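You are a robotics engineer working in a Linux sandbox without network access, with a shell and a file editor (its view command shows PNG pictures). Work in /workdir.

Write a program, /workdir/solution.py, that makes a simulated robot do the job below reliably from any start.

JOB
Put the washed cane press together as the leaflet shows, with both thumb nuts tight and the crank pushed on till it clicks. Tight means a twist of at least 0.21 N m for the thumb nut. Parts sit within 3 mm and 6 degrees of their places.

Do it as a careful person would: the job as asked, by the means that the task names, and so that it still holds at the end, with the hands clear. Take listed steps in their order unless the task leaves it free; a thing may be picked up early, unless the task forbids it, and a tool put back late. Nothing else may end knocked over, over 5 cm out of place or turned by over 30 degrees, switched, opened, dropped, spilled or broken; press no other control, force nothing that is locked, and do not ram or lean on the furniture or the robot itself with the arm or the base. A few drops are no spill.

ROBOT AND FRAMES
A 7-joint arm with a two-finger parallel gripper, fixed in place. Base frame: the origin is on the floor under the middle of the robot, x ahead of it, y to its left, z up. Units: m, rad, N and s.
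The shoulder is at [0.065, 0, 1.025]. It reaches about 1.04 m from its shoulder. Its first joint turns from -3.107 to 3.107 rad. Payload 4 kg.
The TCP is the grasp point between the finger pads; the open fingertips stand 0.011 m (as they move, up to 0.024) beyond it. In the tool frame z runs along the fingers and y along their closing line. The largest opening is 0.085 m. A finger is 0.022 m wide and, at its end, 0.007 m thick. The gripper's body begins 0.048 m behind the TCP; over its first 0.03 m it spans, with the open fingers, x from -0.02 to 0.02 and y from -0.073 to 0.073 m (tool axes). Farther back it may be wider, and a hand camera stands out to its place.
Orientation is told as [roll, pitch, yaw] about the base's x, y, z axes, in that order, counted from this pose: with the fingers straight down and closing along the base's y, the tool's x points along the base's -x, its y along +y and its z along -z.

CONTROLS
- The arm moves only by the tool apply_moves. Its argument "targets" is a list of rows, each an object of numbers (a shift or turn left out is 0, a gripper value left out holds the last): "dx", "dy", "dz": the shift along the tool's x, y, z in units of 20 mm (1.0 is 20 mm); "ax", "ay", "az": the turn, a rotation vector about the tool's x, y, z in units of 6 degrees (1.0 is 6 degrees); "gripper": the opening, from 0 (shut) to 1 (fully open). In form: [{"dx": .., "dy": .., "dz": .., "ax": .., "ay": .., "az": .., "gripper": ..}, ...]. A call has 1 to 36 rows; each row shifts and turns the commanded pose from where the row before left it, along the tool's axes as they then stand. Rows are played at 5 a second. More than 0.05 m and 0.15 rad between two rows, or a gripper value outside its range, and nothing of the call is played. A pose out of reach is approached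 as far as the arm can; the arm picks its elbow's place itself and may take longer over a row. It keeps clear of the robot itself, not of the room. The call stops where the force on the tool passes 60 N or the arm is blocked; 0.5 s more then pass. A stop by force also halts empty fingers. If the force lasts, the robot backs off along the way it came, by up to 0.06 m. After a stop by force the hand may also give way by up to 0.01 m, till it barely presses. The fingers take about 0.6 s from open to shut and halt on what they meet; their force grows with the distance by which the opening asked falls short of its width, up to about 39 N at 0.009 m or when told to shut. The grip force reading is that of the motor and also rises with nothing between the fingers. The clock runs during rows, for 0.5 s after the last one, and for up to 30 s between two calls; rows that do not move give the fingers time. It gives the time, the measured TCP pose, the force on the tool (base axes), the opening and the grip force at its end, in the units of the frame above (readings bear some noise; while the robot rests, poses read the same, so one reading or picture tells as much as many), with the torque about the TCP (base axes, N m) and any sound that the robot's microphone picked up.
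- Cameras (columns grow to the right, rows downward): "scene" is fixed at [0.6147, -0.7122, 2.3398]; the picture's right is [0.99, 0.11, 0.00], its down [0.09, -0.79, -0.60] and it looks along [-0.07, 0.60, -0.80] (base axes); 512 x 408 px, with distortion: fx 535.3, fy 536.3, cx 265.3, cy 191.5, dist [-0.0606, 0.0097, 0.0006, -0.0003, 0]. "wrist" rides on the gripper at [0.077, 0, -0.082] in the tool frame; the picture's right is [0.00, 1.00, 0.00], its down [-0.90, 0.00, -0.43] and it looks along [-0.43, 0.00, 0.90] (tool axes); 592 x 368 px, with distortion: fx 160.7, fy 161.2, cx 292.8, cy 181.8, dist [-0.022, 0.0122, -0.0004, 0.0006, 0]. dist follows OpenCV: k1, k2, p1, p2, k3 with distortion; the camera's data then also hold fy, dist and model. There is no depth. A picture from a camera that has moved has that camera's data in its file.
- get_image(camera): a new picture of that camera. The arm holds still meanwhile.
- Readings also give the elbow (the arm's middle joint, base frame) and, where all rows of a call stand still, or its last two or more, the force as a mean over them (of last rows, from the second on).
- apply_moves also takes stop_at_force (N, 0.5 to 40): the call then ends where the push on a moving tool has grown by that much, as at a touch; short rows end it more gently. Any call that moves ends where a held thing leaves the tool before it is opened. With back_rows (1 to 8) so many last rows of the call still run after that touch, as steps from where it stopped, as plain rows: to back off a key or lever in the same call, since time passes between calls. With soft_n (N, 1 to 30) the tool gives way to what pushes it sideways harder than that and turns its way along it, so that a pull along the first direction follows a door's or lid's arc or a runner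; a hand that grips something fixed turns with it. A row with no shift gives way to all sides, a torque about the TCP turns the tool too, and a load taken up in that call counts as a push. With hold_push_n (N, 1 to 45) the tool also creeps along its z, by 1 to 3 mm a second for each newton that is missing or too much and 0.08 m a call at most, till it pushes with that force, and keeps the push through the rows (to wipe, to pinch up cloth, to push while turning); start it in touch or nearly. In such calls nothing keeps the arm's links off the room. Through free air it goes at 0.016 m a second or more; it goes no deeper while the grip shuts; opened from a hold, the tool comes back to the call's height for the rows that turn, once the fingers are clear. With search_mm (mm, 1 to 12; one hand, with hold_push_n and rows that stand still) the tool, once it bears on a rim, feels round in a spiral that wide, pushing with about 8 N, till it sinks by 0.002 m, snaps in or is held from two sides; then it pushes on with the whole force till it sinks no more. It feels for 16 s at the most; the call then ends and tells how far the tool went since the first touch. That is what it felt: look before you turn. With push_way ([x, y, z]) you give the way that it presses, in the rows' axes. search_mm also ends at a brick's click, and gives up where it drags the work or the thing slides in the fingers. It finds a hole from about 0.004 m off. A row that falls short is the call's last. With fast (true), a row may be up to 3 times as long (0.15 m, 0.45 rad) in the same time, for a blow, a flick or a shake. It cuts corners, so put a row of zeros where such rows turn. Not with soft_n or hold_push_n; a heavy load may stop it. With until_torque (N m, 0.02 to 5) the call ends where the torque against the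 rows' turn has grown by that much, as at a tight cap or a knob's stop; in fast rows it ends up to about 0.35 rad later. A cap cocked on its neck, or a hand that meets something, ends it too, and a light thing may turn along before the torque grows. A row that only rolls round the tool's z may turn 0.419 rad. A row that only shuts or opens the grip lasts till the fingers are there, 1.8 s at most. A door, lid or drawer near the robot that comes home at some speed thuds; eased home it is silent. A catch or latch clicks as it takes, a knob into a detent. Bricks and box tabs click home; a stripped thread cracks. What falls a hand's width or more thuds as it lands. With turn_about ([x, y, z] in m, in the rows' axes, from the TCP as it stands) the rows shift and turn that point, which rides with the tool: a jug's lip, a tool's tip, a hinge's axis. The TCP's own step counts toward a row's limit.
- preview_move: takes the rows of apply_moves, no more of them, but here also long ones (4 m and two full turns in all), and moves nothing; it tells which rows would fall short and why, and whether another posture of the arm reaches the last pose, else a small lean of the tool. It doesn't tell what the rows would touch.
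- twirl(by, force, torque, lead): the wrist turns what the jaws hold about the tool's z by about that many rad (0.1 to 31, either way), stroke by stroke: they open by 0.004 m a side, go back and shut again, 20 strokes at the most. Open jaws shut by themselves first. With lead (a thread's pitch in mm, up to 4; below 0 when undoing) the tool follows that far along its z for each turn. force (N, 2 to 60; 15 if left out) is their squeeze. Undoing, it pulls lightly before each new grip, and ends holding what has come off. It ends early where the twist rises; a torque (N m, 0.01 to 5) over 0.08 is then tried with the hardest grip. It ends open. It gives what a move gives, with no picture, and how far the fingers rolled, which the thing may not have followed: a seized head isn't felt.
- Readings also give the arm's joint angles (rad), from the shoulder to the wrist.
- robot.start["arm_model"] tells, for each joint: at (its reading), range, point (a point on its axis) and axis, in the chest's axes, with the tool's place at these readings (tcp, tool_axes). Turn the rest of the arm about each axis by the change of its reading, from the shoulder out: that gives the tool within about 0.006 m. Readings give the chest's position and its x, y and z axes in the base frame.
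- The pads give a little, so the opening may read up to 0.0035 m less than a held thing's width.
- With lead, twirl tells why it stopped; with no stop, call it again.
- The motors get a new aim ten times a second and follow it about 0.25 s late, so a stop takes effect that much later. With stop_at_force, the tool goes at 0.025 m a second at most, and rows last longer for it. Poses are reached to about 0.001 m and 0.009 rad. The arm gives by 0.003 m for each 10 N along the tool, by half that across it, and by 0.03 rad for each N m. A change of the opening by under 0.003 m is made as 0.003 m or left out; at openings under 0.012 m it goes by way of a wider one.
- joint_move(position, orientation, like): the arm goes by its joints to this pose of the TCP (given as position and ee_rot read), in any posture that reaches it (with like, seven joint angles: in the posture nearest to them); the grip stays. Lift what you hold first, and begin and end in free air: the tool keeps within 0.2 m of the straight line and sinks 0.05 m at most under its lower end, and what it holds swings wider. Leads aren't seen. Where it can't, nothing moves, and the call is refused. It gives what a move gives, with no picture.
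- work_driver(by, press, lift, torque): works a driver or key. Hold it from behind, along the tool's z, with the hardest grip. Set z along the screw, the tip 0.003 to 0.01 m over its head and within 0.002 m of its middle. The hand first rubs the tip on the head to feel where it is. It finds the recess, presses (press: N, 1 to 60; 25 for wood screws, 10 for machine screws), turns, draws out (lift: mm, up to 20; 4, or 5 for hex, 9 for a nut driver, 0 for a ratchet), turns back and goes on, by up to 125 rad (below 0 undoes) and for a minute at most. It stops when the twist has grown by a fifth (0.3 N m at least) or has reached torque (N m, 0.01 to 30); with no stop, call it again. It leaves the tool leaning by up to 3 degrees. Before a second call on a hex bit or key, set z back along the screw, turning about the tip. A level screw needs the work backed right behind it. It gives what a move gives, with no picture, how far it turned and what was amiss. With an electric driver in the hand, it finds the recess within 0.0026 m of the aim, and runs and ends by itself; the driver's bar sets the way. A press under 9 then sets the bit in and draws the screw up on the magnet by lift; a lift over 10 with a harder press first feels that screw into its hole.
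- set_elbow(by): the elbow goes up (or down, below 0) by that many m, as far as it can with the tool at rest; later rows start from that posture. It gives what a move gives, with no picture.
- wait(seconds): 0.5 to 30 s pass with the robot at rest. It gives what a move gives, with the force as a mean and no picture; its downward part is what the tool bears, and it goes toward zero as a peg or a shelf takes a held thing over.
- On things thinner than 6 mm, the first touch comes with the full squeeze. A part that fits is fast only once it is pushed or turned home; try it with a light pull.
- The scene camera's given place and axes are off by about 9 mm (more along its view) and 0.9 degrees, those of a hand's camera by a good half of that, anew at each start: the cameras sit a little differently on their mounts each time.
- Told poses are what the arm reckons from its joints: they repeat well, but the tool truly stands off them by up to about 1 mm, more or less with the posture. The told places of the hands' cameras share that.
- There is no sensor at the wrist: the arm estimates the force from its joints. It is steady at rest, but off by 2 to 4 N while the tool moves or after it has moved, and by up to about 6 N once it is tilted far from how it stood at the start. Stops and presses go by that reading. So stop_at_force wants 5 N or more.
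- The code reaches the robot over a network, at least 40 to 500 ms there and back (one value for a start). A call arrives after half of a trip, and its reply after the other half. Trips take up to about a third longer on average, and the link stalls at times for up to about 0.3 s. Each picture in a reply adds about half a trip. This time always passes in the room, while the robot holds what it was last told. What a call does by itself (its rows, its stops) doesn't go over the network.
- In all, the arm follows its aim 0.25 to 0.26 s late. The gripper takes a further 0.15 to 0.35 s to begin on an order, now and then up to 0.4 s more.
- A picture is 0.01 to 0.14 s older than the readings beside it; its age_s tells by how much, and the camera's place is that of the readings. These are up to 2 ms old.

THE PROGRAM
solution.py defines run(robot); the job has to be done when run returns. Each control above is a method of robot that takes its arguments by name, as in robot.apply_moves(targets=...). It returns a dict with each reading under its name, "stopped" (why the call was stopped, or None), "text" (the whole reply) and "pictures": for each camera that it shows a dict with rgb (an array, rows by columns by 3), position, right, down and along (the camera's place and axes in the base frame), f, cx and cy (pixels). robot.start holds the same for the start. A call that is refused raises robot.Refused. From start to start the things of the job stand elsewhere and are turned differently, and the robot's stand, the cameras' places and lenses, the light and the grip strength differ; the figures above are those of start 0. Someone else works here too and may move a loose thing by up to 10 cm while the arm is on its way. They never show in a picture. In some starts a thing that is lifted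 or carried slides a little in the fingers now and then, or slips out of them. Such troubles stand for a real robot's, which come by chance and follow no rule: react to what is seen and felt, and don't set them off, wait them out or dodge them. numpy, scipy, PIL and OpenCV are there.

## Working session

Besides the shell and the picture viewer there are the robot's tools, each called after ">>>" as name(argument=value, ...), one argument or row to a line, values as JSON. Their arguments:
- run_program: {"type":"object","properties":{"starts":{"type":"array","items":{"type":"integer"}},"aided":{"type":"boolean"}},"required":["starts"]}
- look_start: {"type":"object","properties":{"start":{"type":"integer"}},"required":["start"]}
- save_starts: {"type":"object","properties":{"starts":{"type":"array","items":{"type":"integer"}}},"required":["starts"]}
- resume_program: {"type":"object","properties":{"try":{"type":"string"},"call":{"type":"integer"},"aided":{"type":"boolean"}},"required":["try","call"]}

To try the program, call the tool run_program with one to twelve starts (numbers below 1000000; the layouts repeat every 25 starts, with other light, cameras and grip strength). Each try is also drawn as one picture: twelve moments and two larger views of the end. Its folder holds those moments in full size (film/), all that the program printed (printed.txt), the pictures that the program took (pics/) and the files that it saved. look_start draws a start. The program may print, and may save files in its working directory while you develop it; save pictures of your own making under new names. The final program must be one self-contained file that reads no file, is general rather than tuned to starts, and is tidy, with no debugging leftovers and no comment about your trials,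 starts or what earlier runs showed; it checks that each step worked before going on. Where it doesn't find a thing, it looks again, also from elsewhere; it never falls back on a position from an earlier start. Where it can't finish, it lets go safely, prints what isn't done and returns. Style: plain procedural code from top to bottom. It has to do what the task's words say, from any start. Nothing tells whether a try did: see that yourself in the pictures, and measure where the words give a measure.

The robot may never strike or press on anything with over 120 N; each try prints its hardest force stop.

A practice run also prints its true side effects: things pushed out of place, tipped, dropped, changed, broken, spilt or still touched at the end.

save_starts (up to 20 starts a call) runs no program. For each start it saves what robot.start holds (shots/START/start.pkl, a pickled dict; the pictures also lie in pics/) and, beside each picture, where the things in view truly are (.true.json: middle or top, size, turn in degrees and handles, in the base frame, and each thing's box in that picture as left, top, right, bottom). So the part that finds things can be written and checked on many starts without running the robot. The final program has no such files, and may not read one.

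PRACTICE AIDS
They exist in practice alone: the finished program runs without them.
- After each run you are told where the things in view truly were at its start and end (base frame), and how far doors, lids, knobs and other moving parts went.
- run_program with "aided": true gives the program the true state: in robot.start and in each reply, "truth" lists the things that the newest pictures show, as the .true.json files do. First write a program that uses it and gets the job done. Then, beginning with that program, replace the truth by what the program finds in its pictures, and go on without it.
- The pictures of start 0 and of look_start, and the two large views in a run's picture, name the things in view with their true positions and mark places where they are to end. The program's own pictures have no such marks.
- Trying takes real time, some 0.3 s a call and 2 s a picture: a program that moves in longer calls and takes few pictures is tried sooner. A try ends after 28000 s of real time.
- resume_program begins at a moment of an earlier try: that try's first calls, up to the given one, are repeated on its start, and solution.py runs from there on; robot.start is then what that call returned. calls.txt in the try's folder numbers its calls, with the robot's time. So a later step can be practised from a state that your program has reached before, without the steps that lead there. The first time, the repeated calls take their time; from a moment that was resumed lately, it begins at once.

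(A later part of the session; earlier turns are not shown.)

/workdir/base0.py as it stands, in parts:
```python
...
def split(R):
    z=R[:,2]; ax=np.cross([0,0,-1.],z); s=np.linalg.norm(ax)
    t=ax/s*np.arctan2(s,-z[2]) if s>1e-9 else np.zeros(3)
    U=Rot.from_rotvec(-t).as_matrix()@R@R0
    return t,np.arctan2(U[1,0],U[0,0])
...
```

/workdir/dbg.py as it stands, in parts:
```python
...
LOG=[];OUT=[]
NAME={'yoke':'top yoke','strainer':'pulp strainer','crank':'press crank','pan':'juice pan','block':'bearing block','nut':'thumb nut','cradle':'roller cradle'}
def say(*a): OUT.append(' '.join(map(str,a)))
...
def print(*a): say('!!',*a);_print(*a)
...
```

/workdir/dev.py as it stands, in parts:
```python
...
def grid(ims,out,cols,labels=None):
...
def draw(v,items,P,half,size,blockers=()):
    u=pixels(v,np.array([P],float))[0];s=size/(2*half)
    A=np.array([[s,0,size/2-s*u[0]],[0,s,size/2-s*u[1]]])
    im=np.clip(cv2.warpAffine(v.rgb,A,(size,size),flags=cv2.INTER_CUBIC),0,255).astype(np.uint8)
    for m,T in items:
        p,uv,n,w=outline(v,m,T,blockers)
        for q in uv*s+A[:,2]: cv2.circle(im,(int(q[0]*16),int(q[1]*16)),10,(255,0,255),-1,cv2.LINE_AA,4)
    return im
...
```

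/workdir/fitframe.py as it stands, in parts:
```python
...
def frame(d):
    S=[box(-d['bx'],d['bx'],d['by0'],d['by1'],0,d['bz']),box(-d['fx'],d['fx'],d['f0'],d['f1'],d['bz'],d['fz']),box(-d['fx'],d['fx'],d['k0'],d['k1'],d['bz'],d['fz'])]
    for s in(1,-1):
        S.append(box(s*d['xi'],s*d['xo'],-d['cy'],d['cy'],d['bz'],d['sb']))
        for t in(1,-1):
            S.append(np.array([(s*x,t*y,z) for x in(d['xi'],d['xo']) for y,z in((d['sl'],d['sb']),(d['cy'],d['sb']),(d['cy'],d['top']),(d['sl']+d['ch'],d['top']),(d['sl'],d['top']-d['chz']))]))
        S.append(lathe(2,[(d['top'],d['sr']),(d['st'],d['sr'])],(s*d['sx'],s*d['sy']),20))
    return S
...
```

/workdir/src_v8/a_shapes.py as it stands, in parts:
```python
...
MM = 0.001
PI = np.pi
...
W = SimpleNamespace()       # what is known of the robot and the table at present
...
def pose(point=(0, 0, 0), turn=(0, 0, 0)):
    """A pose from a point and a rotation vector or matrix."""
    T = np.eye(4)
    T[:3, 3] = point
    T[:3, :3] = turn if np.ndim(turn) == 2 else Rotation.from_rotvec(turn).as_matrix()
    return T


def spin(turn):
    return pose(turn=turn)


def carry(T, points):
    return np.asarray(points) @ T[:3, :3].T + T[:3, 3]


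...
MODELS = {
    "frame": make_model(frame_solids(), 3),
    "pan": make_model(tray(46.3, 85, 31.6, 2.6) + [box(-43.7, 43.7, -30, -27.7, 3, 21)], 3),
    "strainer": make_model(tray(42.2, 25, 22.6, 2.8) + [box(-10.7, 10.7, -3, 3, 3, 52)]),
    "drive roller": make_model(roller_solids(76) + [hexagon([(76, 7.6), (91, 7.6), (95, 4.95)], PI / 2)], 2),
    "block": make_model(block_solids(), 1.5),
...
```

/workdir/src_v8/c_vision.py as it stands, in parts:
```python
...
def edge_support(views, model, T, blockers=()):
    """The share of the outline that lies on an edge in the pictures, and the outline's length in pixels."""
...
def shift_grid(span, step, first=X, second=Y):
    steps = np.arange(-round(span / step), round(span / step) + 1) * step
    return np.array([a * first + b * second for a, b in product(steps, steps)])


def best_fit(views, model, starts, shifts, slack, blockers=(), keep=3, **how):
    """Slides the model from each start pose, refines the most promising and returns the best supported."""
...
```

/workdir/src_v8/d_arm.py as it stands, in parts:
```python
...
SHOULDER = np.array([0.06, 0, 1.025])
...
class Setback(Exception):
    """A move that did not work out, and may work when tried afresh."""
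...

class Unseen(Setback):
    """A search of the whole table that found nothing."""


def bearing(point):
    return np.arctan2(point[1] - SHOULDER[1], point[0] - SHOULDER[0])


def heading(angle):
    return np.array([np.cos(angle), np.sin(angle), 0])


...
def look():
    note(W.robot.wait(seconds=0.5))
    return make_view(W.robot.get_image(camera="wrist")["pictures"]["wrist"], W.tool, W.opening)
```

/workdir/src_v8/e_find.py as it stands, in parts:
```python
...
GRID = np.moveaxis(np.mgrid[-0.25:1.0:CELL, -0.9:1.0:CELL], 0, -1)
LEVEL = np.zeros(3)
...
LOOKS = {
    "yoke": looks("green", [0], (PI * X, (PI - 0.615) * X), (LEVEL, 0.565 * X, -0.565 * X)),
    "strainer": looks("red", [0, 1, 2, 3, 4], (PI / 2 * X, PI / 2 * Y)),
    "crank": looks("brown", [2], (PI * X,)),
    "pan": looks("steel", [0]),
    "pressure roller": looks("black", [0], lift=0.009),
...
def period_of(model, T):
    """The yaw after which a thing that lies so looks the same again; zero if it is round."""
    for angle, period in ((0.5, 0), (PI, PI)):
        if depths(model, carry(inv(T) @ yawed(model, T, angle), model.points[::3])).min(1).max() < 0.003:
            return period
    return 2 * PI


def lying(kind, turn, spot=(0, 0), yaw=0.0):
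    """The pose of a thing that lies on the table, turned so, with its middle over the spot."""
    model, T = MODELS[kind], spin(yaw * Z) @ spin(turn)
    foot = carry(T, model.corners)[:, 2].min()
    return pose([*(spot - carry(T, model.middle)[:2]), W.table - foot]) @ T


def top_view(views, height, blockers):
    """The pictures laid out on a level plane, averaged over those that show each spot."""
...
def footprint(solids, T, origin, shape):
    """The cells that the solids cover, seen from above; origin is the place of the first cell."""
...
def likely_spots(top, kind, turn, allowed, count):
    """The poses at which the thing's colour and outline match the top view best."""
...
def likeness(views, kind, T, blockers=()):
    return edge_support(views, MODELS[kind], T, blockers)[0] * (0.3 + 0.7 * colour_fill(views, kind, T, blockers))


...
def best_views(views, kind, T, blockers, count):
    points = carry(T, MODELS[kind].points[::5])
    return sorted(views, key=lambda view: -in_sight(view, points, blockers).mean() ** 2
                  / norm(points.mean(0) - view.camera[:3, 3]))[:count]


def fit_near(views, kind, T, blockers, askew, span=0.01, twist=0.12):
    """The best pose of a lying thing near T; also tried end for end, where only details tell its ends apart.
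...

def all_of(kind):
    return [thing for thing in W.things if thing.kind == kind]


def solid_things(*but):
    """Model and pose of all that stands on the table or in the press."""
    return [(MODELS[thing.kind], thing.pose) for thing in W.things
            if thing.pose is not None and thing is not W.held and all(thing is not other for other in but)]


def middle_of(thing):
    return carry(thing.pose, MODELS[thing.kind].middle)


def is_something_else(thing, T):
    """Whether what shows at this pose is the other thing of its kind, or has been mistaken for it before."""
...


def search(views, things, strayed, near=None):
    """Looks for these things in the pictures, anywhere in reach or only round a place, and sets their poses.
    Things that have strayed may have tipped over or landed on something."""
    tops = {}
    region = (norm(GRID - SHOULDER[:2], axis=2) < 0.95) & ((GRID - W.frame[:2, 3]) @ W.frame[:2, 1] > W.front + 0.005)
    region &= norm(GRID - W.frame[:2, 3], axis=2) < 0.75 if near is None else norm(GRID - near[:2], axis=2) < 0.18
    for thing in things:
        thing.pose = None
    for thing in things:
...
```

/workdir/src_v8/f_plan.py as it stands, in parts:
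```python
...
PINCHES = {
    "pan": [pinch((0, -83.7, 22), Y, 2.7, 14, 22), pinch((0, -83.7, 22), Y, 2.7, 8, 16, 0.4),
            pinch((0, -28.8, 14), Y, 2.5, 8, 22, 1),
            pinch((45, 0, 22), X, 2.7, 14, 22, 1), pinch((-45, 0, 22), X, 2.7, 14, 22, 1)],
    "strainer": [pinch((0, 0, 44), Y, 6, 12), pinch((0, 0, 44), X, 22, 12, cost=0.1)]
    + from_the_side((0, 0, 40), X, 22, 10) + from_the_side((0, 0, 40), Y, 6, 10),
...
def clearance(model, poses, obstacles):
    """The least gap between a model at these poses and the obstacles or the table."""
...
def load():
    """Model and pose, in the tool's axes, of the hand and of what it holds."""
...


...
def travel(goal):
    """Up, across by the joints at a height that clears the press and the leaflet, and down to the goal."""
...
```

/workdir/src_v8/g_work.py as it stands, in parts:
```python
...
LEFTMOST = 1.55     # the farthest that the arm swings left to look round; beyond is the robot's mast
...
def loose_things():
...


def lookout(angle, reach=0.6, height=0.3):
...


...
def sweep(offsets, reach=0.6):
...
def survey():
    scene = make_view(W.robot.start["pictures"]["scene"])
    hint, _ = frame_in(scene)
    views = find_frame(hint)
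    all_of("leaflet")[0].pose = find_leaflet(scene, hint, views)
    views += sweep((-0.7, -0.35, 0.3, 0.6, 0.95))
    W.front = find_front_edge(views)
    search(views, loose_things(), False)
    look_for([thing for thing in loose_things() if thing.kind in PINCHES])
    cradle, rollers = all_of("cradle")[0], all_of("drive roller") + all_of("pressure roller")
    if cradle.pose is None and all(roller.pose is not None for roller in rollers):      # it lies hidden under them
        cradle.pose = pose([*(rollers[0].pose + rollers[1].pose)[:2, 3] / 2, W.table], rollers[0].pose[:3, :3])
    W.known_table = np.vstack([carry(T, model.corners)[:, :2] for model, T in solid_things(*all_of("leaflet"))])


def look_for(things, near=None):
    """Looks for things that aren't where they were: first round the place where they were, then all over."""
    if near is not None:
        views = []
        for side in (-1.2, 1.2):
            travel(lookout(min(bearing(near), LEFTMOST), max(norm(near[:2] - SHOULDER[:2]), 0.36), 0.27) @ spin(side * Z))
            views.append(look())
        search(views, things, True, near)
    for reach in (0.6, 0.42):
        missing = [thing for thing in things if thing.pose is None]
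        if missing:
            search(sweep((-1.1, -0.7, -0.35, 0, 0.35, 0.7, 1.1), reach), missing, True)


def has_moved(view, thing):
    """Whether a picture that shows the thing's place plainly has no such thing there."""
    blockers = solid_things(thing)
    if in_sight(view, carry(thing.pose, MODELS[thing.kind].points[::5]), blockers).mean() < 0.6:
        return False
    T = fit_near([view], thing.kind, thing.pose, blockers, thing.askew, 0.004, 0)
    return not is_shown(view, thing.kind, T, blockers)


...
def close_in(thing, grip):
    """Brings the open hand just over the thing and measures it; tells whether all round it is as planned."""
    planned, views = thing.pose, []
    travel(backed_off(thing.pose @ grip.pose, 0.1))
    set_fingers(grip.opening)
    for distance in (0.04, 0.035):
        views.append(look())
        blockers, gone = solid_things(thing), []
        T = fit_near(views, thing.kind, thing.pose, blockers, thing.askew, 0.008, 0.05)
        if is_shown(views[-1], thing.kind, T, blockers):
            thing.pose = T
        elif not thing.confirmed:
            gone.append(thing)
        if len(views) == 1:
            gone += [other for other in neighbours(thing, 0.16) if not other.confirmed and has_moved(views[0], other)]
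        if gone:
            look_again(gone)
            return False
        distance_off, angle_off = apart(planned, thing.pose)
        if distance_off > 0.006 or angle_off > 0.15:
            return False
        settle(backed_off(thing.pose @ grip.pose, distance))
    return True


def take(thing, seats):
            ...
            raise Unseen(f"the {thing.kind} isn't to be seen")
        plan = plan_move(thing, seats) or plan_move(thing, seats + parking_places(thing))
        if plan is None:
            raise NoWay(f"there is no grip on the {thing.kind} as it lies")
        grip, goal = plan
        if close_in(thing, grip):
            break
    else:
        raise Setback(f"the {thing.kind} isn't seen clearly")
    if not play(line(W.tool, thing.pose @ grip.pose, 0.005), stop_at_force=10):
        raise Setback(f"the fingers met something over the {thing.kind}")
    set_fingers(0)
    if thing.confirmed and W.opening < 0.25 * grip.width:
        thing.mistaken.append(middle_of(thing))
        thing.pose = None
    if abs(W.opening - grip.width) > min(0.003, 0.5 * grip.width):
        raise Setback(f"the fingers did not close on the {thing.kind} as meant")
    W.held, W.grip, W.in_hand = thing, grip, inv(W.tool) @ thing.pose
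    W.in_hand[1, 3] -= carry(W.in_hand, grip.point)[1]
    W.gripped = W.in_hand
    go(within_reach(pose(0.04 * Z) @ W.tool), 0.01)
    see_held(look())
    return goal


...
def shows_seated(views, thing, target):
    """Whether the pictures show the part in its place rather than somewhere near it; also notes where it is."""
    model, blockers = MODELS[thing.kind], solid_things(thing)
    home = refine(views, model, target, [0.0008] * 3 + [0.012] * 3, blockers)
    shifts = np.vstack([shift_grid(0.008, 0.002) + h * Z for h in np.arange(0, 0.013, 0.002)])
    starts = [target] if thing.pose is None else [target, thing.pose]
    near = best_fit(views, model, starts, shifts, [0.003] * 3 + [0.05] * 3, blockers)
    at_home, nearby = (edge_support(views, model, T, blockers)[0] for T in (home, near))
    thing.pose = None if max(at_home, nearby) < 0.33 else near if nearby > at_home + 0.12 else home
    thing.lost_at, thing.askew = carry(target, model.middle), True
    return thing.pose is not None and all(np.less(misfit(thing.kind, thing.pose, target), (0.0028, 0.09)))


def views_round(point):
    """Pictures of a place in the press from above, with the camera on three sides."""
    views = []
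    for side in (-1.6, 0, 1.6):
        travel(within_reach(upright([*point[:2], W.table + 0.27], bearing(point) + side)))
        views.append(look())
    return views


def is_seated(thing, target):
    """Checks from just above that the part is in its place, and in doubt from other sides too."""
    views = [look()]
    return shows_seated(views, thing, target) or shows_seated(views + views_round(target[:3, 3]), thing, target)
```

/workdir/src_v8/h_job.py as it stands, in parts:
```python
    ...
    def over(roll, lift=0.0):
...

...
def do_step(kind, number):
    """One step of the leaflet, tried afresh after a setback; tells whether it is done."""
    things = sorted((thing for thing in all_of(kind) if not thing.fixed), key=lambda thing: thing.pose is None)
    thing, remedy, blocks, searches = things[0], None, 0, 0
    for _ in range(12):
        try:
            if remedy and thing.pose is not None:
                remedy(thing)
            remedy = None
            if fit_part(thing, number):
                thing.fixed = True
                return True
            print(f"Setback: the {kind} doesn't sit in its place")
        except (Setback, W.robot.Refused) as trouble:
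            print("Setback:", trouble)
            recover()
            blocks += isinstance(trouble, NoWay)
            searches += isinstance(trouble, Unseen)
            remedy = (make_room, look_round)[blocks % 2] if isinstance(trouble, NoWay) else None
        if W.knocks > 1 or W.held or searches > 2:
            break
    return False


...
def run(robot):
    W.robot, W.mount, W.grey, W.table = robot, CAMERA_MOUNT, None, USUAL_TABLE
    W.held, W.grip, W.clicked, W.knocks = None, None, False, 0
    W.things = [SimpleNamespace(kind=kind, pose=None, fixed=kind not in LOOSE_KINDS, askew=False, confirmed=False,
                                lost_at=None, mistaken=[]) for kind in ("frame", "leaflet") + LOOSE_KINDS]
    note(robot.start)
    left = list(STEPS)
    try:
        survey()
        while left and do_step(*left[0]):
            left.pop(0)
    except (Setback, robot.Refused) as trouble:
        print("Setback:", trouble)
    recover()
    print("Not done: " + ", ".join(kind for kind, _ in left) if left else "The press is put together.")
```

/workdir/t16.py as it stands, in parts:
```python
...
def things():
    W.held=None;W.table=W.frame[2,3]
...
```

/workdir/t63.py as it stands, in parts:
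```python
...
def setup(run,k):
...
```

```bash
cd /workdir && cat t63.py; echo ------; cat show.py; echo ------; cat dev.py; echo -----; cat build.py; echo ----; cat ex17.py; nproc
```

```text
from dev import *
import dev
G=dev._g
def setup(run,k):
    L=pickle.load(open(f'runs/{run}/log.pkl','rb'))
    fs=sorted(glob.glob(f'runs/{run}/state_*.pkl'),key=lambda f:int(f.split('_')[-1][:-4]))
    f=[f for f in fs if int(f.split('_')[-1][:-4])<=L[k]['n']][-1]
    vars(W).update(pickle.load(open(f,'rb')));W.held=None;W.front=-.288
    for t in W.things: t.mistaken=[]
    if len(L[k]['things'])==len(W.things):
        for t,(kind,T) in zip(W.things,L[k]['things']): t.pose=T
    return lambda *ks:[make_view(L[j]['pic'],L[j]['tool'],L[j]['opening']) for j in ks]
if __name__=='__main__':
    V=setup('044_start179',88);views=V(88,89)
    nut=[t for t in all_of('nut') if t.pose is None][0]
    b=solid_things();true=np.array([.556,.161,.755])
    top=top_view(views,W.table+.012,b)
    region=(norm(GRID-true[:2],axis=2)<.18).astype(np.float32)
    for turn in LOOKS['nut'].rests:
        print(turn,[((carry(T,MODELS['nut'].middle)-true)*1e3).round()[:2].tolist() for T in likely_spots(top,'nut',turn,region,4)])
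    for lift,askew in((0,False),(.006,False),(.01,True)):
      for vs in (views,V(94,95)):
        T=fit_near(vs,'nut',pose(lift*Z)@lying('nut',PI*X,true[:2]),b,askew)
        print(lift,((carry(T,MODELS['nut'].middle)-true)*1e3).round(1),edge_support(vs,MODELS['nut'],T,b),colour_fill(vs,'nut',T,b))
    T=fit_near(views,'nut',pose(.01*Z)@lying('nut',PI*X,true[:2]),b,True)
    ims=[]
    for v in views:
        ims+=[draw(v,[],true,24,290),draw(v,[(MODELS['nut'],T)],true,24,290,b),draw(altered(v,rgb=np.dstack([255*colour_map(v,c) for c in('black','brass','wood')])),[],true,24,290)]
    grid(ims,'v/g1.png',3)
------
from dev import *
def vw(l):
    W.mount=l['mount'];W.grey=l.get('grey');return make_view(l['pic'],l['tool'],l['opening'])
if __name__=='__main__':
    L=pickle.load(open(glob.glob(f'runs/{sys.argv[1]}*/log.pkl')[0],'rb'));ims=[];lab=[];size=int(sys.argv[2]);cols=int(sys.argv[3])
    for a in sys.argv[4:]:
        k,half,*kind=a.split(':');l=L[int(k)];v=vw(l)
        items=[(MODELS[n],T) for n,T in l['fits']]
        if kind and kind[0]=='raw': items=[];kind=[]
        if kind and kind[0]=='all': items+=[(MODELS[n],T) for n,T in l['things'] if T is not None];kind=[]
        if kind:
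            n=L[min(int(k)+1,len(L)-1)];c=[(MODELS[m],T) for m,T in n['things'] if m.startswith(kind[0]) and T is not None];items=[min(c,key=lambda i:norm(i[1][:3,3]-l['tool'][:3,3]))]
        P=carry(items[0][1],items[0][0].middle) if items and (kind or l['held']) else carry(v.tool,[0,0,.02])
        if int(half)>=250: P=carry(v.camera,[0,0,1])
        ims.append(draw(v,items,P,int(half),size,items));lab.append(k)
    grid(ims,'v/g1.png',cols,lab)
------
import pickle,json,glob,sys,time
import numpy as np, cv2
def load(*parts):
    g={}
    for f in sorted(glob.glob('/workdir/src/*.py')):
        exec(compile(open(f).read(),f,'exec'),g)
    return g
_g=load();globals().update({k:v for k,v in _g.items() if not k.startswith('__')})
def grid(ims,out,cols,labels=None):
    h=max(i.shape[0] for i in ims);w=max(i.shape[1] for i in ims)
    rows=(len(ims)+cols-1)//cols
    M=np.zeros((rows*h,cols*w,3),np.uint8)
    for k,i in enumerate(ims):
        i=np.ascontiguousarray(np.clip(i,0,255).astype(np.uint8)[...,::-1])
        if labels: cv2.putText(i,str(labels[k]),(3,16),0,0.5,(255,0,255),2)
        M[k//cols*h:k//cols*h+i.shape[0],k%cols*w:k%cols*w+i.shape[1]]=i
    cv2.imwrite(out,M)
def draw(v,items,P,half,size,blockers=()):
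    u=pixels(v,np.array([P],float))[0];s=size/(2*half)
    A=np.array([[s,0,size/2-s*u[0]],[0,s,size/2-s*u[1]]])
    im=np.clip(cv2.warpAffine(v.rgb,A,(size,size),flags=cv2.INTER_CUBIC),0,255).astype(np.uint8)
    for m,T in items:
        p,uv,n,w=outline(v,m,T,blockers)
        for q in uv*s+A[:,2]: cv2.circle(im,(int(q[0]*16),int(q[1]*16)),10,(255,0,255),-1,cv2.LINE_AA,4)
    return im
def truth(s): return json.load(open(f'/workdir/shots/{s%25}/pics/000_scene.true.json'))['things']
NOM=pose([.07688,0,-.0815],[-.3488,-.349,1.5428])
-----
import sys,glob,base64
# build.py [extra files]: solution.py = src/*.py + extras (a .pkl is embedded as STATE)
out=''.join(open(f).read() for f in sorted(glob.glob('/workdir/src/*.py')))
for f in sys.argv[1:]: out+='\n\n'+('STATE=%r'%base64.b64encode(open(f,'rb').read()) if f.endswith('.pkl') else open(f).read())
open('/workdir/solution.py','w').write(out)
----
def run(robot):
  global parking_places
  try:
    restore(robot,152);thing=all_of('block')[0]
    say('== look_round');look_round(thing);say([(t.kind,t.confirmed) for t in W.things])
    say('== make_room');make_room(thing);recover()
    say('== put back');fetch(thing,seats_of('block',0));keep=parking_places;parking_places=lambda *a:[]
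    recover();parking_places=keep;say('held',W.held is not None,W.tool[:3,3])
    say('== steps',do_step('block',0),do_step('block',1))
  finally: dump()
2
```

```bash
cd /workdir && sed -n '1,400p' runs/046_start4/log.txt | grep -n "DROP strainer" ; awk '/DROP strainer/{f=1} f' runs/046_start4/log.txt | cut -c1-220 | head -60; ls runs/046_start4 runs/046_start17 | head -80
```

```text
104:!! DROP strainer row 10 at [ -98. -146.  106.] -> [([-159.0, -139.0, 42.0], 33)]
!! DROP strainer row 10 at [ -98. -146.  106.] -> [([-159.0, -139.0, 42.0], 33)]
== drop 401 t 801.6
!! lost at [ -23. -153.  108.]
!! Setback: dropped on purpose
  found at [([-165.0, -136.0, 25.0], 90)]
  search [81, 82] True [('strain*', 0.4)]
  plan strainer None
  plan strainer None
!! Setback: there is no grip on the strainer as it lies
  found at [([-152.0, -135.0, 26.0], 0), ([-83.0, -157.0, 27.0], 0), ([-195.0, -133.0, 18.0], 0), ([-273.0, -178.0, 9.0], 0)]
  search [83, 84] True [('strain', 0.42), ('yoke*', 0.4), ('block', 0.53), ('nut', 0.46)]
  plan strainer ([0.0, 0.0, 44.0], [1.0, 0.0, 0.0], 'lean 6/6', True, '[0.4, -86.0, 16.0][0.0, 0.0, -0.0]')
  found at [([-176.0, -135.0, 25.0], 90)]
  search [86, 87] True [('strain*', 0.49)]
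  close_in[85..87] False err[-17.2, 4.3, -16.7] tilt 33
  plan strainer None
  plan strainer None
!! Setback: there is no grip on the strainer as it lies
  plan block None
  plan block None
!! Setback: there is no grip on the block as it lies
runs/046_start17:
calls.txt
film
film.png
log.pkl
log.txt
pics
printed.txt
solution.py
state_1036.pkl
state_1057.pkl
state_1088.pkl
state_1121.pkl
state_1236.pkl
state_1256.pkl
state_1288.pkl
state_1321.pkl
state_143.pkl
state_1440.pkl
state_1471.pkl
state_1545.pkl
state_164.pkl
state_248.pkl
state_292.pkl
state_330.pkl
state_34.pkl
state_350.pkl
state_472.pkl
state_555.pkl
state_581.pkl
state_662.pkl
state_76.pkl
state_860.pkl
state_897.pkl
state_916.pkl
state_977.pkl

runs/046_start4:
calls.txt
film
film.png
log.pkl
log.txt
pics
printed.txt
solution.py
state_105.pkl
state_34.pkl
state_382.pkl
state_401.pkl
```

```bash
cd /workdir && cat > t65.py <<'E'
from t63 import *
ims=[];lab=[]
for run,ks,P in (('046_start4',(81,82,85),(-159,-139,42)),('046_start4',(23,24,25),(-379,-39,37)),('046_start17',(33,34,35),(-17,-162,43)),('046_start17',(283,284,284),(240,27,16))):
    V=setup(run,ks[0])
    for k,v in zip(ks,V(*ks)):
        ims.append(draw(v,[],carry(W.frame,np.array(P)*MM),70,300));lab.append(k)
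grid(ims,'v/g1.png',3,lab)
E
python t65.py
```

```text
(no output)
```

View /workdir/v/g1.png

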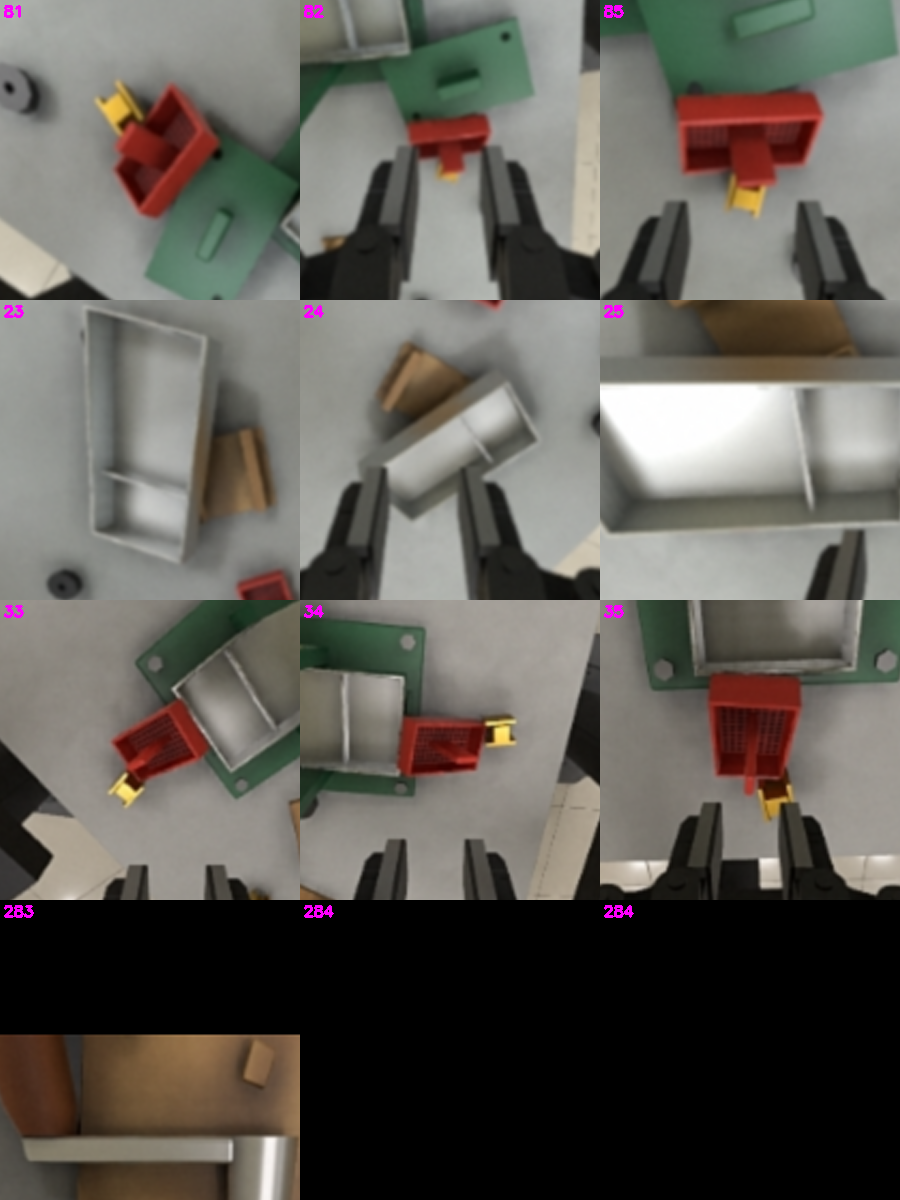

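```bash
cd /workdir && grep -l "DROP" runs/*/log.txt; for f in $(grep -l "DROP" runs/*/log.txt); do echo $f $(grep -c DROP $f); done; python - <<'E'
import pickle
L=pickle.load(open('runs/046_start17/log.pkl','rb'));print(len(L),L[33]['truth'][0], [t for t,_ in L[33]['things']])
E
tail -12 runs/046_start17/log.txt | cut -c1-200
```

```text
runs/045_start17/log.txt
runs/045_start24/log.txt
runs/045_start5/log.txt
runs/046_start17/log.txt
runs/046_start24/log.txt
runs/046_start4/log.txt
runs/046_start5/log.txt
runs/045_start17/log.txt 1
runs/045_start24/log.txt 1
runs/045_start5/log.txt 1
runs/046_start17/log.txt 17
runs/046_start24/log.txt 4
runs/046_start4/log.txt 2
runs/046_start5/log.txt 7
289 {'name': 'juice pan', 'centre': [0.52, -0.099, 0.768], 'size': [0.093, 0.17, 0.032], 'yaw': -90.0, 'tilt': 0, 'foot_top_z': [0.752, 0.784]} ['frame', 'leaflet', 'yoke', 'strainer', 'crank', 'pan', 'pressure roller', 'drive roller', 'block', 'block', 'nut', 'nut', 'cradle', 'yoke rest']
  held[281] #1542 0.60 moved [-0.2, 0.0, -0.2] [0.0, 0.2, -0.1] open 26.0 err[0.7, 0.3, 1.2] tilt 90
!! DROP crank row 17 at [230.  28. 111.] -> [([240.0, 27.0, 16.0], 92)]
== drop 1545 t 2872.1
!! lost at [196.  33. 140.]
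!! Setback: dropped on purpose
  crank[282] none
  shaft roll -23.0
  found at [([241.0, 28.0, 13.0], 0)]
  search [285, 286] True [('crank*', 0.76)]
  plan crank None
  plan crank None
!! Setback: there is no grip on the crank as it lies
```

```bash
cd /workdir && python - <<'E'
import re
p='src/e_find.py';s=open(p).read()
s=s.replace('''def all_of(kind):''','''def fit_leaning(views, kind, T, blockers):
    """The best pose near T of a thing that leans on something or lies on top of it."""
    model = MODELS[kind]
    spot = carry(T, model.middle)[:2]
    tilts = [LEVEL] + [angle * heading(k * PI / 4) for angle in (0.2, 0.4, 0.6) for k in range(8)]
    ends = np.arange(0, max(period_of(model, T), PI) - 0.1, PI)
    starts = [lying(kind, (spin(tilt) @ T)[:3, :3], spot, end) for tilt in tilts for end in ends]
    shifts = np.vstack([shift_grid(0.016, 0.002) + lift * Z for lift in np.arange(0, 0.025, 0.006)])
    return best_fit(views, model, starts, shifts, [0.005] * 3 + [0.15] * 3, blockers, 8, reaches=(3, 3, 2, 2, 1.5, 1.5))


def all_of(kind):''')
open(p,'w').write(s)
E
cat > t66.py <<'E'
from t63 import *
import re,ast
NAME={'yoke':'top yoke','strainer':'pulp strainer','crank':'press crank','pan':'juice pan','block':'bearing block','nut':'thumb nut'}
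def cases(runs):
    for run in runs:
        lines=open(f'runs/{run}/log.txt').read().split('\n')
        for i,l in enumerate(lines):
            m=re.match(r'  search (\[[\d, ]+\]) True \[\(.(\w+)',l)
            if m:
                ks=ast.literal_eval(m[1]);kind=[k for k in NAME if k.startswith(m[2])]
                if kind: yield run,ks,kind[0],l
if __name__=='__main__':
  for run,ks,kind,l in cases(sys.argv[1:]):
    L=pickle.load(open(f'runs/{run}/log.pkl','rb'));V=setup(run,ks[0]);views=V(*ks)
    nxt=L[min(ks[-1]+1,len(L)-1)]['things'];cur=L[ks[0]]['things']
    if len(nxt)!=len(W.things) or len(cur)!=len(W.things): continue
    idx=[i for i,(a,b) in enumerate(zip(cur,nxt)) if a[0]==kind and b[1] is not None and (a[1] is None or not np.allclose(a[1],b[1]))]
    if not idx:
        if ks[-1]==len(L)-1: continue
        print('--',run,ks,kind,'none');continue
    t=W.things[idx[0]];t.pose=None;T=nxt[idx[0]][1];b=solid_things();m=MODELS[kind]
    ts=[x for k in ks for x in L[k]['truth'] if x['name']==NAME[kind]]
    if not ts: continue
    tr=min(ts,key=lambda x:norm(x['centre']-carry(T,m.middle)))
    t0=time.time();T2=fit_leaning(views,kind,T,b)
    f=lambda T:'%s tilt %3.0f sup %.2f like %.2f'%(((carry(T,m.middle)-tr['centre'])*1e3).round(1),np.degrees(np.arccos(np.clip(T[2,2],-1,1))),edge_support(views,m,T,b)[0],likeness(views,kind,T,b))
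    print(run,ks,kind,'true tilt',tr['tilt'],'|',f(T),'|',f(T2),'%.1fs'%(time.time()-t0))
E
python t66.py 046_start4 046_start17 046_start24 046_start5 2>&1 | cut -c1-200
```

```text
046_start4 [13, 14] pan true tilt 0 | [ 1.  -0.7  1.2] tilt   4 sup 0.59 like 0.59 | [ 1.4 -0.3 -1.9] tilt   6 sup 0.61 like 0.61 2.6s
046_start4 [23, 24] pan true tilt 16 | [ -7.3   6.6 -20.9] tilt   0 sup 0.42 like 0.42 | [-1.9  2.2 -6.1] tilt  14 sup 0.59 like 0.59 2.4s
-- 046_start4 [26, 27] nut none
046_start4 [81, 82] strainer true tilt 33 | [  2.7   6.8 -16.7] tilt  90 sup 0.41 like 0.40 | [ 0.6 -3.7 -6.6] tilt  56 sup 0.53 like 0.51 1.9s
046_start4 [83, 84] strainer true tilt 33 | [  3.3  -6.7 -15.8] tilt   0 sup 0.44 like 0.41 | [ 0.5  2.5 -2.4] tilt  38 sup 0.61 like 0.60 1.5s
046_start4 [86, 87] strainer true tilt 33 | [  4.3  17.2 -16.7] tilt  90 sup 0.51 like 0.49 | [ 1.7  2.2 -3.1] tilt  39 sup 0.62 like 0.60 2.2s
046_start17 [13, 14] pan true tilt 0 | [0.1 0.5 0.2] tilt   0 sup 0.71 like 0.70 | [-0.   0.7 -0.3] tilt   1 sup 0.71 like 0.71 2.7s
046_start17 [18, 19] pan true tilt 15 | [ 0.4  1.1 -6. ] tilt   7 sup 0.59 like 0.58 | [ 1.1 -0.4  0.4] tilt  16 sup 0.71 like 0.70 2.5s
046_start17 [21, 22] yoke true tilt 15 | [0.5 1.  0.7] tilt  13 sup 0.60 like 0.54 | [ 0.1  1.2 -0.6] tilt  14 sup 0.63 like 0.58 2.3s
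046_start17 [33, 34] strainer true tilt 35 | [  8.8  -0.9 -17.4] tilt   0 sup 0.45 like 0.38 | [-0.9  0.3  1.7] tilt  36 sup 0.65 like 0.64 1.9s
046_start17 [46, 47] strainer true tilt 0 | [ 0.7 -0.2  0.6] tilt   0 sup 0.70 like 0.66 | [ 0.6 -0.3 -0.5] tilt   1 sup 0.72 like 0.67 2.3s
046_start17 [82, 83] block true tilt 90 | [0.4 0.6 1. ] tilt  90 sup 0.75 like 0.75 | [0.6 0.5 0.5] tilt  92 sup 0.75 like 0.75 1.6s
046_start17 [84, 85] block true tilt 90 | [0.3 0.  1. ] tilt  90 sup 0.76 like 0.76 | [0.1 0.  2. ] tilt  89 sup 0.77 like 0.76 1.6s
046_start17 [89, 90] block true tilt 90 | [1.1 0.4 0.6] tilt  90 sup 0.72 like 0.69 | [1.2 0.4 0.3] tilt  90 sup 0.72 like 0.69 1.9s
046_start17 [108, 109] block true tilt 90 | [0.6 0.4 1. ] tilt  90 sup 0.77 like 0.76 | [0.4 0.4 0.7] tilt  91 sup 0.78 like 0.77 1.4s
-- 046_start17 [122, 123] block none
046_start17 [138, 139] block true tilt 90 | [0.7 0.1 1.1] tilt  90 sup 0.72 like 0.71 | [0.2 0.7 3.8] tilt  89 sup 0.81 like 0.79 0.9s
046_start17 [175, 176] yoke true tilt 3 | [ 0.5  0.3 -0.7] tilt   3 sup 0.75 like 0.67 | [ 0.3 -0.3  0.8] tilt   4 sup 0.78 like 0.71 2.4s
046_start17 [178, 179] nut true tilt 0 | [ 0.7 -0.1  0.9] tilt   0 sup 0.83 like 0.82 | [ 0.9 -0.1  1.2] tilt   1 sup 0.83 like 0.83 0.9s
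046_start17 [186, 187] yoke true tilt 29 | [1.2 0.5 0. ] tilt  29 sup 0.75 like 0.75 | [1.1 0.5 0.1] tilt  29 sup 0.75 like 0.75 2.3s
-- 046_start17 [189, 190] yoke none
046_start17 [206, 207] nut true tilt 180 | [-0.1  0.1  0.7] tilt 180 sup 0.91 like 0.43 | [-0.2  0.3 -0.2] tilt 180 sup 0.91 like 0.44 1.0s
046_start17 [234, 235] nut true tilt 0 | [ 0.  -0.   0.9] tilt   0 sup 0.87 like 0.85 | [ 0.1 -0.2  1.4] tilt   1 sup 0.88 like 0.85 0.8s
046_start17 [239, 240] nut true tilt 180 | [-0.   0.3  0.7] tilt 180 sup 0.90 like 0.51 | [ 0.1  0.2 -0.1] tilt 179 sup 0.91 like 0.52 0.9s
046_start17 [244, 245] nut true tilt 180 | [0.6 0.3 0.7] tilt 180 sup 0.88 like 0.47 | [ 0.6  0.3 -0.1] tilt 179 sup 0.89 like 0.48 0.9s
046_start17 [271, 272] crank true tilt 90 | [ 0.2  0.2 -3.1] tilt   0 sup 0.73 like 0.73 | [-0.1 -0.2  3.4] tilt   9 sup 0.77 like 0.77 2.3s
046_start17 [285, 286] crank true tilt 92 | [ 0.7 -0.9 -3.2] tilt   0 sup 0.76 like 0.76 | [0.8 0.2 0.9] tilt   4 sup 0.76 like 0.75 2.3s
046_start24 [14, 15] pan true tilt 0 | [-0.2 -0.1 -0.3] tilt   0 sup 0.68 like 0.68 | [0.  1.1 1.9] tilt   3 sup 0.68 like 0.67 2.6s
046_start24 [26, 27] strainer true tilt 0 | [-0.6 -0.3  0.2] tilt   0 sup 0.73 like 0.71 | [-0.3 -0.4  0.9] tilt   1 sup 0.73 like 0.71 1.5s
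046_start24 [47, 48] block true tilt 151 | [ 4.7  1.3 -0.3] tilt   0 sup 0.49 like 0.44 | [-0.1 -1.3  0.1] tilt  24 sup 0.58 like 0.56 1.2s
046_start24 [50, 51] nut true tilt 0 | [-0.4  0.1  0.3] tilt   0 sup 0.72 like 0.48 | [-1.  -0.4  0. ] tilt   7 sup 0.73 like 0.49 0.8s
046_start5 [14, 15] pan true tilt 0 | [ 0.2 -0.4 -0.1] tilt   0 sup 0.67 like 0.67 | [ 0.2 -0.5 -0.5] tilt   1 sup 0.67 like 0.67 2.8s
046_start5 [17, 18] strainer true tilt 0 | [ 0.1 -0.8  0.3] tilt   0 sup 0.75 like 0.71 | [ 0.1 -0.6  1. ] tilt   1 sup 0.75 like 0.71 2.1s
046_start5 [29, 30] strainer true tilt 0 | [-0.2 -0.5  0.3] tilt   0 sup 0.67 like 0.64 | [-0.2 -0.5  0.7] tilt   0 sup 0.66 like 0.64 1.6s
-- 046_start5 [32, 33] yoke none
046_start5 [37, 38] strainer true tilt 0 | [  6.2 -29.5  26.5] tilt  92 sup 0.48 like 0.44 | [  6.9 -16.   48.3] tilt  70 sup 0.83 like 0.83 1.4s
046_start5 [55, 56] strainer true tilt 0 | [0.  0.3 0.3] tilt   0 sup 0.66 like 0.64 | [-0.   0.3  0.9] tilt   1 sup 0.67 like 0.65 1.5s
046_start5 [74, 75] block true tilt 90 | [ 0.3 -0.2  0.7] tilt  90 sup 0.73 like 0.60 | [ 1.9 -0.1  4.2] tilt  91 sup 0.75 like 0.60 1.1s
046_start5 [79, 80] block true tilt 90 | [-0.6 -0.5  0.6] tilt  90 sup 0.72 like 0.72 | [-0.6 -0.4  1.6] tilt  90 sup 0.75 like 0.75 1.1s
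046_start5 [106, 107] block true tilt 90 | [-0.1 -0.5  0.6] tilt  90 sup 0.81 like 0.79 | [-0.1 -0.5  0.5] tilt  90 sup 0.81 like 0.79 1.1s
```

```bash
cd /workdir && grep -n "" runs/046_start5/log.txt | sed -n '1,200p' | grep -v "held\|bring" | cut -c1-190 | sed -n '18,62p'; cat > t67.py <<'E'
from t63 import *
run='046_start5';L=pickle.load(open(f'runs/{run}/log.pkl','rb'));V=setup(run,37);views=V(37,38)
t=all_of('strainer')[0];t.pose=None;b=solid_things();T=[P for k,P in L[39]['things'] if k=='strainer'][0];m=MODELS['strainer']
T2=fit_leaning(views,'strainer',T,b);ims=[]
for v in views:
    for it in ([],[(m,T)],[(m,T2)]): ims.append(draw(v,it,carry(T,m.middle),60,300,b))
print(edge_support(views,m,T,b),edge_support(views,m,T2,b),clearance(m,[T2],b),[(x['name'],x['centre'],x['tilt']) for x in L[37]['truth']])
grid(ims,'v/g1.png',3)
E
python t67.py
```

```text
23:  #110 apply_moves {'stop_at_force': 6} stopped in row 10: the force on the tool changed by as much as was ask [-1.0, -1.2, -3.1] {}
25:  put [0.0, -0.2, -0.1][-0.1, 0.2, -0.0]
26:  seated[25] True 0.67 [0.5, -0.4, -0.5][-0.2, 0.3, -0.1] err[-0.0, -0.4, -0.4] tilt 0
27:== strainer 116 t 253.7
28:  plan strainer ([0.0, 0.0, 44.0], [0.0, 1.0, 0.0], 'lean 0/0', True, '[0.4, -86.3, 16.0][0.0, -0.0, 0.0]')
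29:  close_in[26..27] True err[0.8, -0.5, 0.2] tilt 0
31:!! DROP strainer row 15 at [-175. -123.   92.] -> [([-169.0, -112.0, 26.0], 0)]
32:== drop 138 t 287.8
33:!! lost at [-180. -136.   91.]
34:!! Setback: dropped on purpose
35:  found at [([-169.0, -112.0, 26.0], 0)]
36:  search [29, 30] True [('strain', 0.64)]
37:  plan strainer ([0.0, 0.0, 44.0], [0.0, 1.0, 0.0], 'lean 0/0', True, '[0.4, -86.3, 16.0][0.0, -0.0, 0.0]')
38:  moved[31] yoke rest err[20.3, -17.1, -0.2] tilt 0
39:  found at [([-364.0, 28.0, 12.0], 0)]
40:  search [32, 33] True [('yoke r', 0.79)]
41:  close_in[31..33] False err[0.3, -1.2, 0.2] tilt 0
42:  plan strainer ([0.0, 0.0, 44.0], [0.0, 1.0, 0.0], 'lean 0/0', True, '[0.4, -86.3, 16.0][0.0, -0.0, 0.0]')
43:  close_in[34..35] True err[0.1, -0.8, 0.6] tilt 0
45:  #183 apply_moves {}  [0.4, -2.4, -0.8] {'heard': 'thud'}
46:!! DROP strainer row 3 at [ -94. -124.  136.] -> [([-233.0, -77.0, 26.0], 0)]
47:== drop 185 t 373.3
48:!! lost at [ -22. -148.  137.]
49:!! Setback: dropped on purpose
50:  found at [([-208.0, -93.0, 52.0], 92)]
51:  search [37, 38] True [('strain*', 0.44)]
52:  plan strainer None
53:  plan strainer ([0.0, 0.0, 40.0], [0.0, 1.0, 0.0], 'lean 33/60', False, '[-221.4, -55.0, -0.1][0.0, -0.0, 45.0]')
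54:  close_in[39..39] False err[25.3, -2.9, 25.7] tilt 0
55:  plan strainer None
56:  plan strainer ([0.0, 0.0, 40.0], [0.0, 1.0, 0.0], 'lean 32/60', False, '[-221.4, -55.0, -0.1][0.0, -0.0, 45.0]')
57:  close_in[40..41] False err[24.8, -2.5, 19.8] tilt 0
58:  plan strainer None
59:  plan strainer ([0.0, 0.0, 40.0], [0.0, 1.0, 0.0], 'lean 31/60', False, '[-221.4, -55.0, -0.1][0.0, -0.0, 45.0]')
60:  close_in[42..43] True err[25.2, -1.6, 19.1] tilt 0
61:!! Setback: the fingers did not close on the strainer as meant
62:  plan strainer None
63:  plan strainer ([0.0, 0.0, 40.0], [0.0, 1.0, 0.0], 'lean 31/60', False, '[-221.4, -55.0, -0.1][0.0, -0.0, 45.0]')
64:  close_in[44..45] False err[21.4, 7.4, 20.0] tilt 0
65:  plan strainer None
66:  plan strainer ([0.0, 0.0, 44.0], [0.0, 1.0, 0.0], 'lean 42/48', False, '[-221.4, -55.0, -0.1][0.0, -0.0, 105.0]')
67:  close_in[46..46] False err[18.0, 14.0, 20.3] tilt 0
68:  plan strainer None
69:  plan strainer ([0.0, 0.0, 40.0], [0.0, 1.0, 0.0], 'lean 32/60', False, '[-221.4, -55.0, -0.1][0.0, -0.0, 45.0]')
70:  close_in[47..47] False err[21.9, 6.4, 21.5] tilt 0
(np.float64(0.47700409885668715), np.float64(374.6201362511584)) (np.float64(0.8312215118836973), np.float64(162.45074445575767)) 0.025637210139273336 [('juice pan', [0.545, 0.261, 0.768], 0), ('pulp strainer', [0.346, 0.393, 0.766], 0), ('drive roller', [0.747, 0.074, 0.773], 90), ('bearing block', [0.5, 0.43, 0.758], 0), ('bearing block', [0.442, 0.182, 0.758], 0), ('pressure roller', [0.77, 0.166, 0.773], 90), ('top yoke', [0.19, 0.577, 0.767], 0), ('thumb nut', [0.334, 0.184, 0.749], 0), ('thumb nut', [0.355, 0.262, 0.749], 0), ('press crank', [0.716, -0.117, 0.753], 90), ('roller cradle', [0.752, 0.123, 0.749], 0)]
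```

View /workdir/v/g1.png

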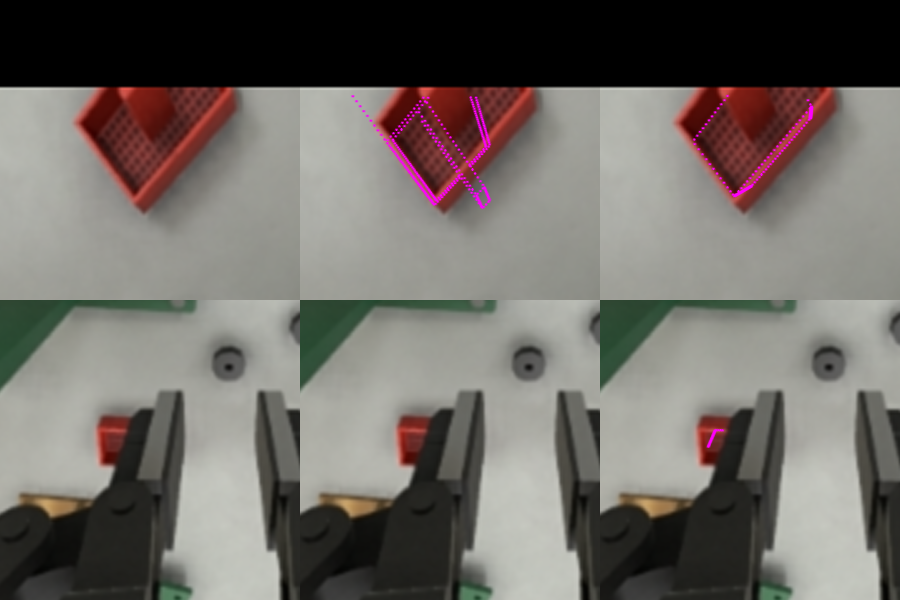

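```bash
cd /workdir && python - <<'E'
p='src/e_find.py';s=open(p).read()
i=s.index('def search(')
s=s[:i]+'''def sighting(views, thing, T, askew, strayed):
    """A pose that the pictures suggest for a thing, with a score; one that overlaps a solid neighbour scores nothing."""
    model, blockers = MODELS[thing.kind], solid_things()
    score = likeness(views, thing.kind, T, blockers)
    if strayed:
        bulk = solid_things(*(other for other in W.things if LOOKS[other.kind].colour == "wood"))
        score = max(score, edge_support(views, model, T, blockers)[0] - 0.27) * (clearance(model, [T], bulk) > -0.005)
        askew = askew or clearance(model, [T], blockers) < 0
    return SimpleNamespace(pose=T, askew=askew, views=views, score=0 if is_something_else(thing, T) else score - 0.04 * askew)


def ranked(sightings):
    return sorted(sightings, key=lambda seen: -seen.score)


def leaning_sightings(thing, flat):
    """Sightings of the thing at a tilt, from the best of those that have it lie flat."""
    found = []
    for count in (4, 1):
        for seen in ranked(flat + found)[:count]:
            T = fit_leaning(seen.views, thing.kind, seen.pose, solid_things())
            found.append(sighting(seen.views, thing, T, True, True))
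    return [seen for seen in found if seen.score > max(ranked(flat)[0].score + 0.03, 0.45)]


def search(views, things, strayed, near=None):
    """Looks for these things in the pictures, anywhere in reach or only round a place, and sets their poses.
    Things that have strayed may have tipped over or landed on something."""
    tops = {}
    region = (norm(GRID - SHOULDER[:2], axis=2) < 0.95) & ((GRID - W.frame[:2, 3]) @ W.frame[:2, 1] > W.front + 0.005)
    region &= norm(GRID - W.frame[:2, 3], axis=2) < 0.75 if near is None else norm(GRID - near[:2], axis=2) < 0.18
    for thing in things:
        thing.pose = None
    for thing in things:
        kind, shows, blockers = thing.kind, LOOKS[thing.kind], solid_things()
        height = 0.03 if MODELS[kind].half[2] > 0.0135 else 0.012
        if height not in tops:
            tops[height] = top_view(views, W.table + height, blockers)
        free = region.astype(np.float32)
        for other in W.things:
            colours = (shows.colour, LOOKS[other.kind].colour)
            rules_out = colours[0] == colours[1] if strayed else "wood" not in colours
            if rules_out and other.pose is not None and other is not W.held:
                free *= 1 - footprint(MODELS[other.kind].solids, other.pose, GRID[0, 0], free.shape)
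        count = 10 if shows.colour == "steel" else 4      # steel is as grey as much else
        spots = [likely_spots(tops[height], kind, turn, free, count) for turn in (shows.rests if strayed else shows.lies)]
        supports = {(shows.lift, False), (0, False), (0.01, True)} if strayed else {(shows.lift, False)}
        found = []
        for rank in zip(*spots):
            for T, (lift, askew) in product(rank, supports):
                clearest = best_views(views, kind, T, blockers, 4)
                T = fit_near(clearest, kind, pose(lift * Z) @ T, blockers, askew)
                found.append(sighting(clearest, thing, T, askew, strayed))
            if ranked(found)[0].score > 0.45:
                break
        if strayed and kind in PINCHES and ranked(found)[0].score < 0.66:
            found += leaning_sightings(thing, found)
        best = ranked(found)[0]
        if best.score > 0.3:
            thing.pose, thing.askew, thing.views = best.pose, best.askew, best.views
'''
open(p,'w').write(s)

p='src/g_work.py';s=open(p).read()
old=s[s.index('def look_for('):s.index('def has_moved(')]
s=s.replace(old,'''def views_round(point):
    """Pictures of a place from above, with the camera on three sides."""
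    above = lookout(min(bearing(point), LEFTMOST), max(norm(point[:2] - SHOULDER[:2]), 0.36), 0.27)
    views = []
    for side in (-1.6, 0, 1.6):
        travel(above @ spin(side * Z))
        views.append(look())
    return views


def look_for(things, near=None):
    """Looks for things that aren't where they were: first round the place where they were, then all over.
    What has only been seen from afar is then looked at from above."""
    if near is not None:
        search(views_round(near), things, True, near)
    for reach in (0.6, 0.42):
        missing = [thing for thing in things if thing.pose is None]
        if missing:
            search(sweep((-1.1, -0.7, -0.35, 0, 0.35, 0.7, 1.1), reach), missing, True)
    for thing in things:
        if thing.pose is not None and (near is None or norm((middle_of(thing) - near)[:2]) > 0.11):
            search(views_round(middle_of(thing)), [thing], True, middle_of(thing))


''')
i=s.index('def views_round(point):\n    """Pictures of a place in the press');j=s.index('def is_seated(')
s=s[:i]+s[j:]
s=s.replace('look_for([thing for thing in loose_things() if thing.kind in PINCHES])','look_for([thing for thing in loose_things() if thing.kind in PINCHES and thing.pose is None])')
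s=s.replace('''    planned, views = thing.pose, []
''','''    planned, views = thing.pose, []
    earlier = thing.views if thing.askew else []        # height and tilt show only from several sides
''')
s=s.replace('T = fit_near(views, thing.kind, thing.pose, blockers, thing.askew, 0.008, 0.05)','T = fit_near(earlier + views, thing.kind, thing.pose, blockers, thing.askew, 0.008, 0.05)')
s=s.replace('thing.lost_at, thing.askew = carry(target, model.middle), True','thing.lost_at, thing.askew, thing.views = carry(target, model.middle), True, views')
s=s.replace('raise Setback(f"the {thing.kind} isn\'t seen clearly")','raise Miss(f"the {thing.kind} isn\'t seen clearly")')
s=s.replace('raise Setback(f"the fingers met something over the {thing.kind}")','raise Miss(f"the fingers met something over the {thing.kind}")')
s=s.replace('raise Setback(f"the fingers did not close on the {thing.kind} as meant")','raise Miss(f"the fingers did not close on the {thing.kind} as meant")')
open(p,'w').write(s)

p='src/d_arm.py';s=open(p).read()
s=s.replace('''class Unseen(Setback):''','''class Miss(Setback):
    """A grip that failed because things don't lie as they were thought to."""


class Unseen(Setback):''')
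open(p,'w').write(s)

p='src/h_job.py';s=open(p).read()
s=s.replace('''            remedy = (make_room, look_round)[blocks % 2] if isinstance(trouble, NoWay) else None
''','''            remedy = {NoWay: (make_room, look_round)[blocks % 2], Miss: look_round}.get(type(trouble))
''')
s=s.replace("lost_at=None, mistaken=[]) for","lost_at=None, mistaken=[], views=[]) for")
open(p,'w').write(s)
E
python build.py && python t45.py; grep -n "views=\[\]" -B2 -A1 src/h_job.py
```

```text
unused globals ['run']
attrs never read []
long lines [(788, 126)]
1786 lines
281-    W.held, W.grip, W.clicked, W.knocks = None, None, False, 0
282-    W.things = [SimpleNamespace(kind=kind, pose=None, fixed=kind not in LOOSE_KINDS, askew=False, confirmed=False,
283:                                lost_at=None, mistaken=[], views=[]) for kind in ("frame", "leaflet") + LOOSE_KINDS]
284-    note(robot.start)
```

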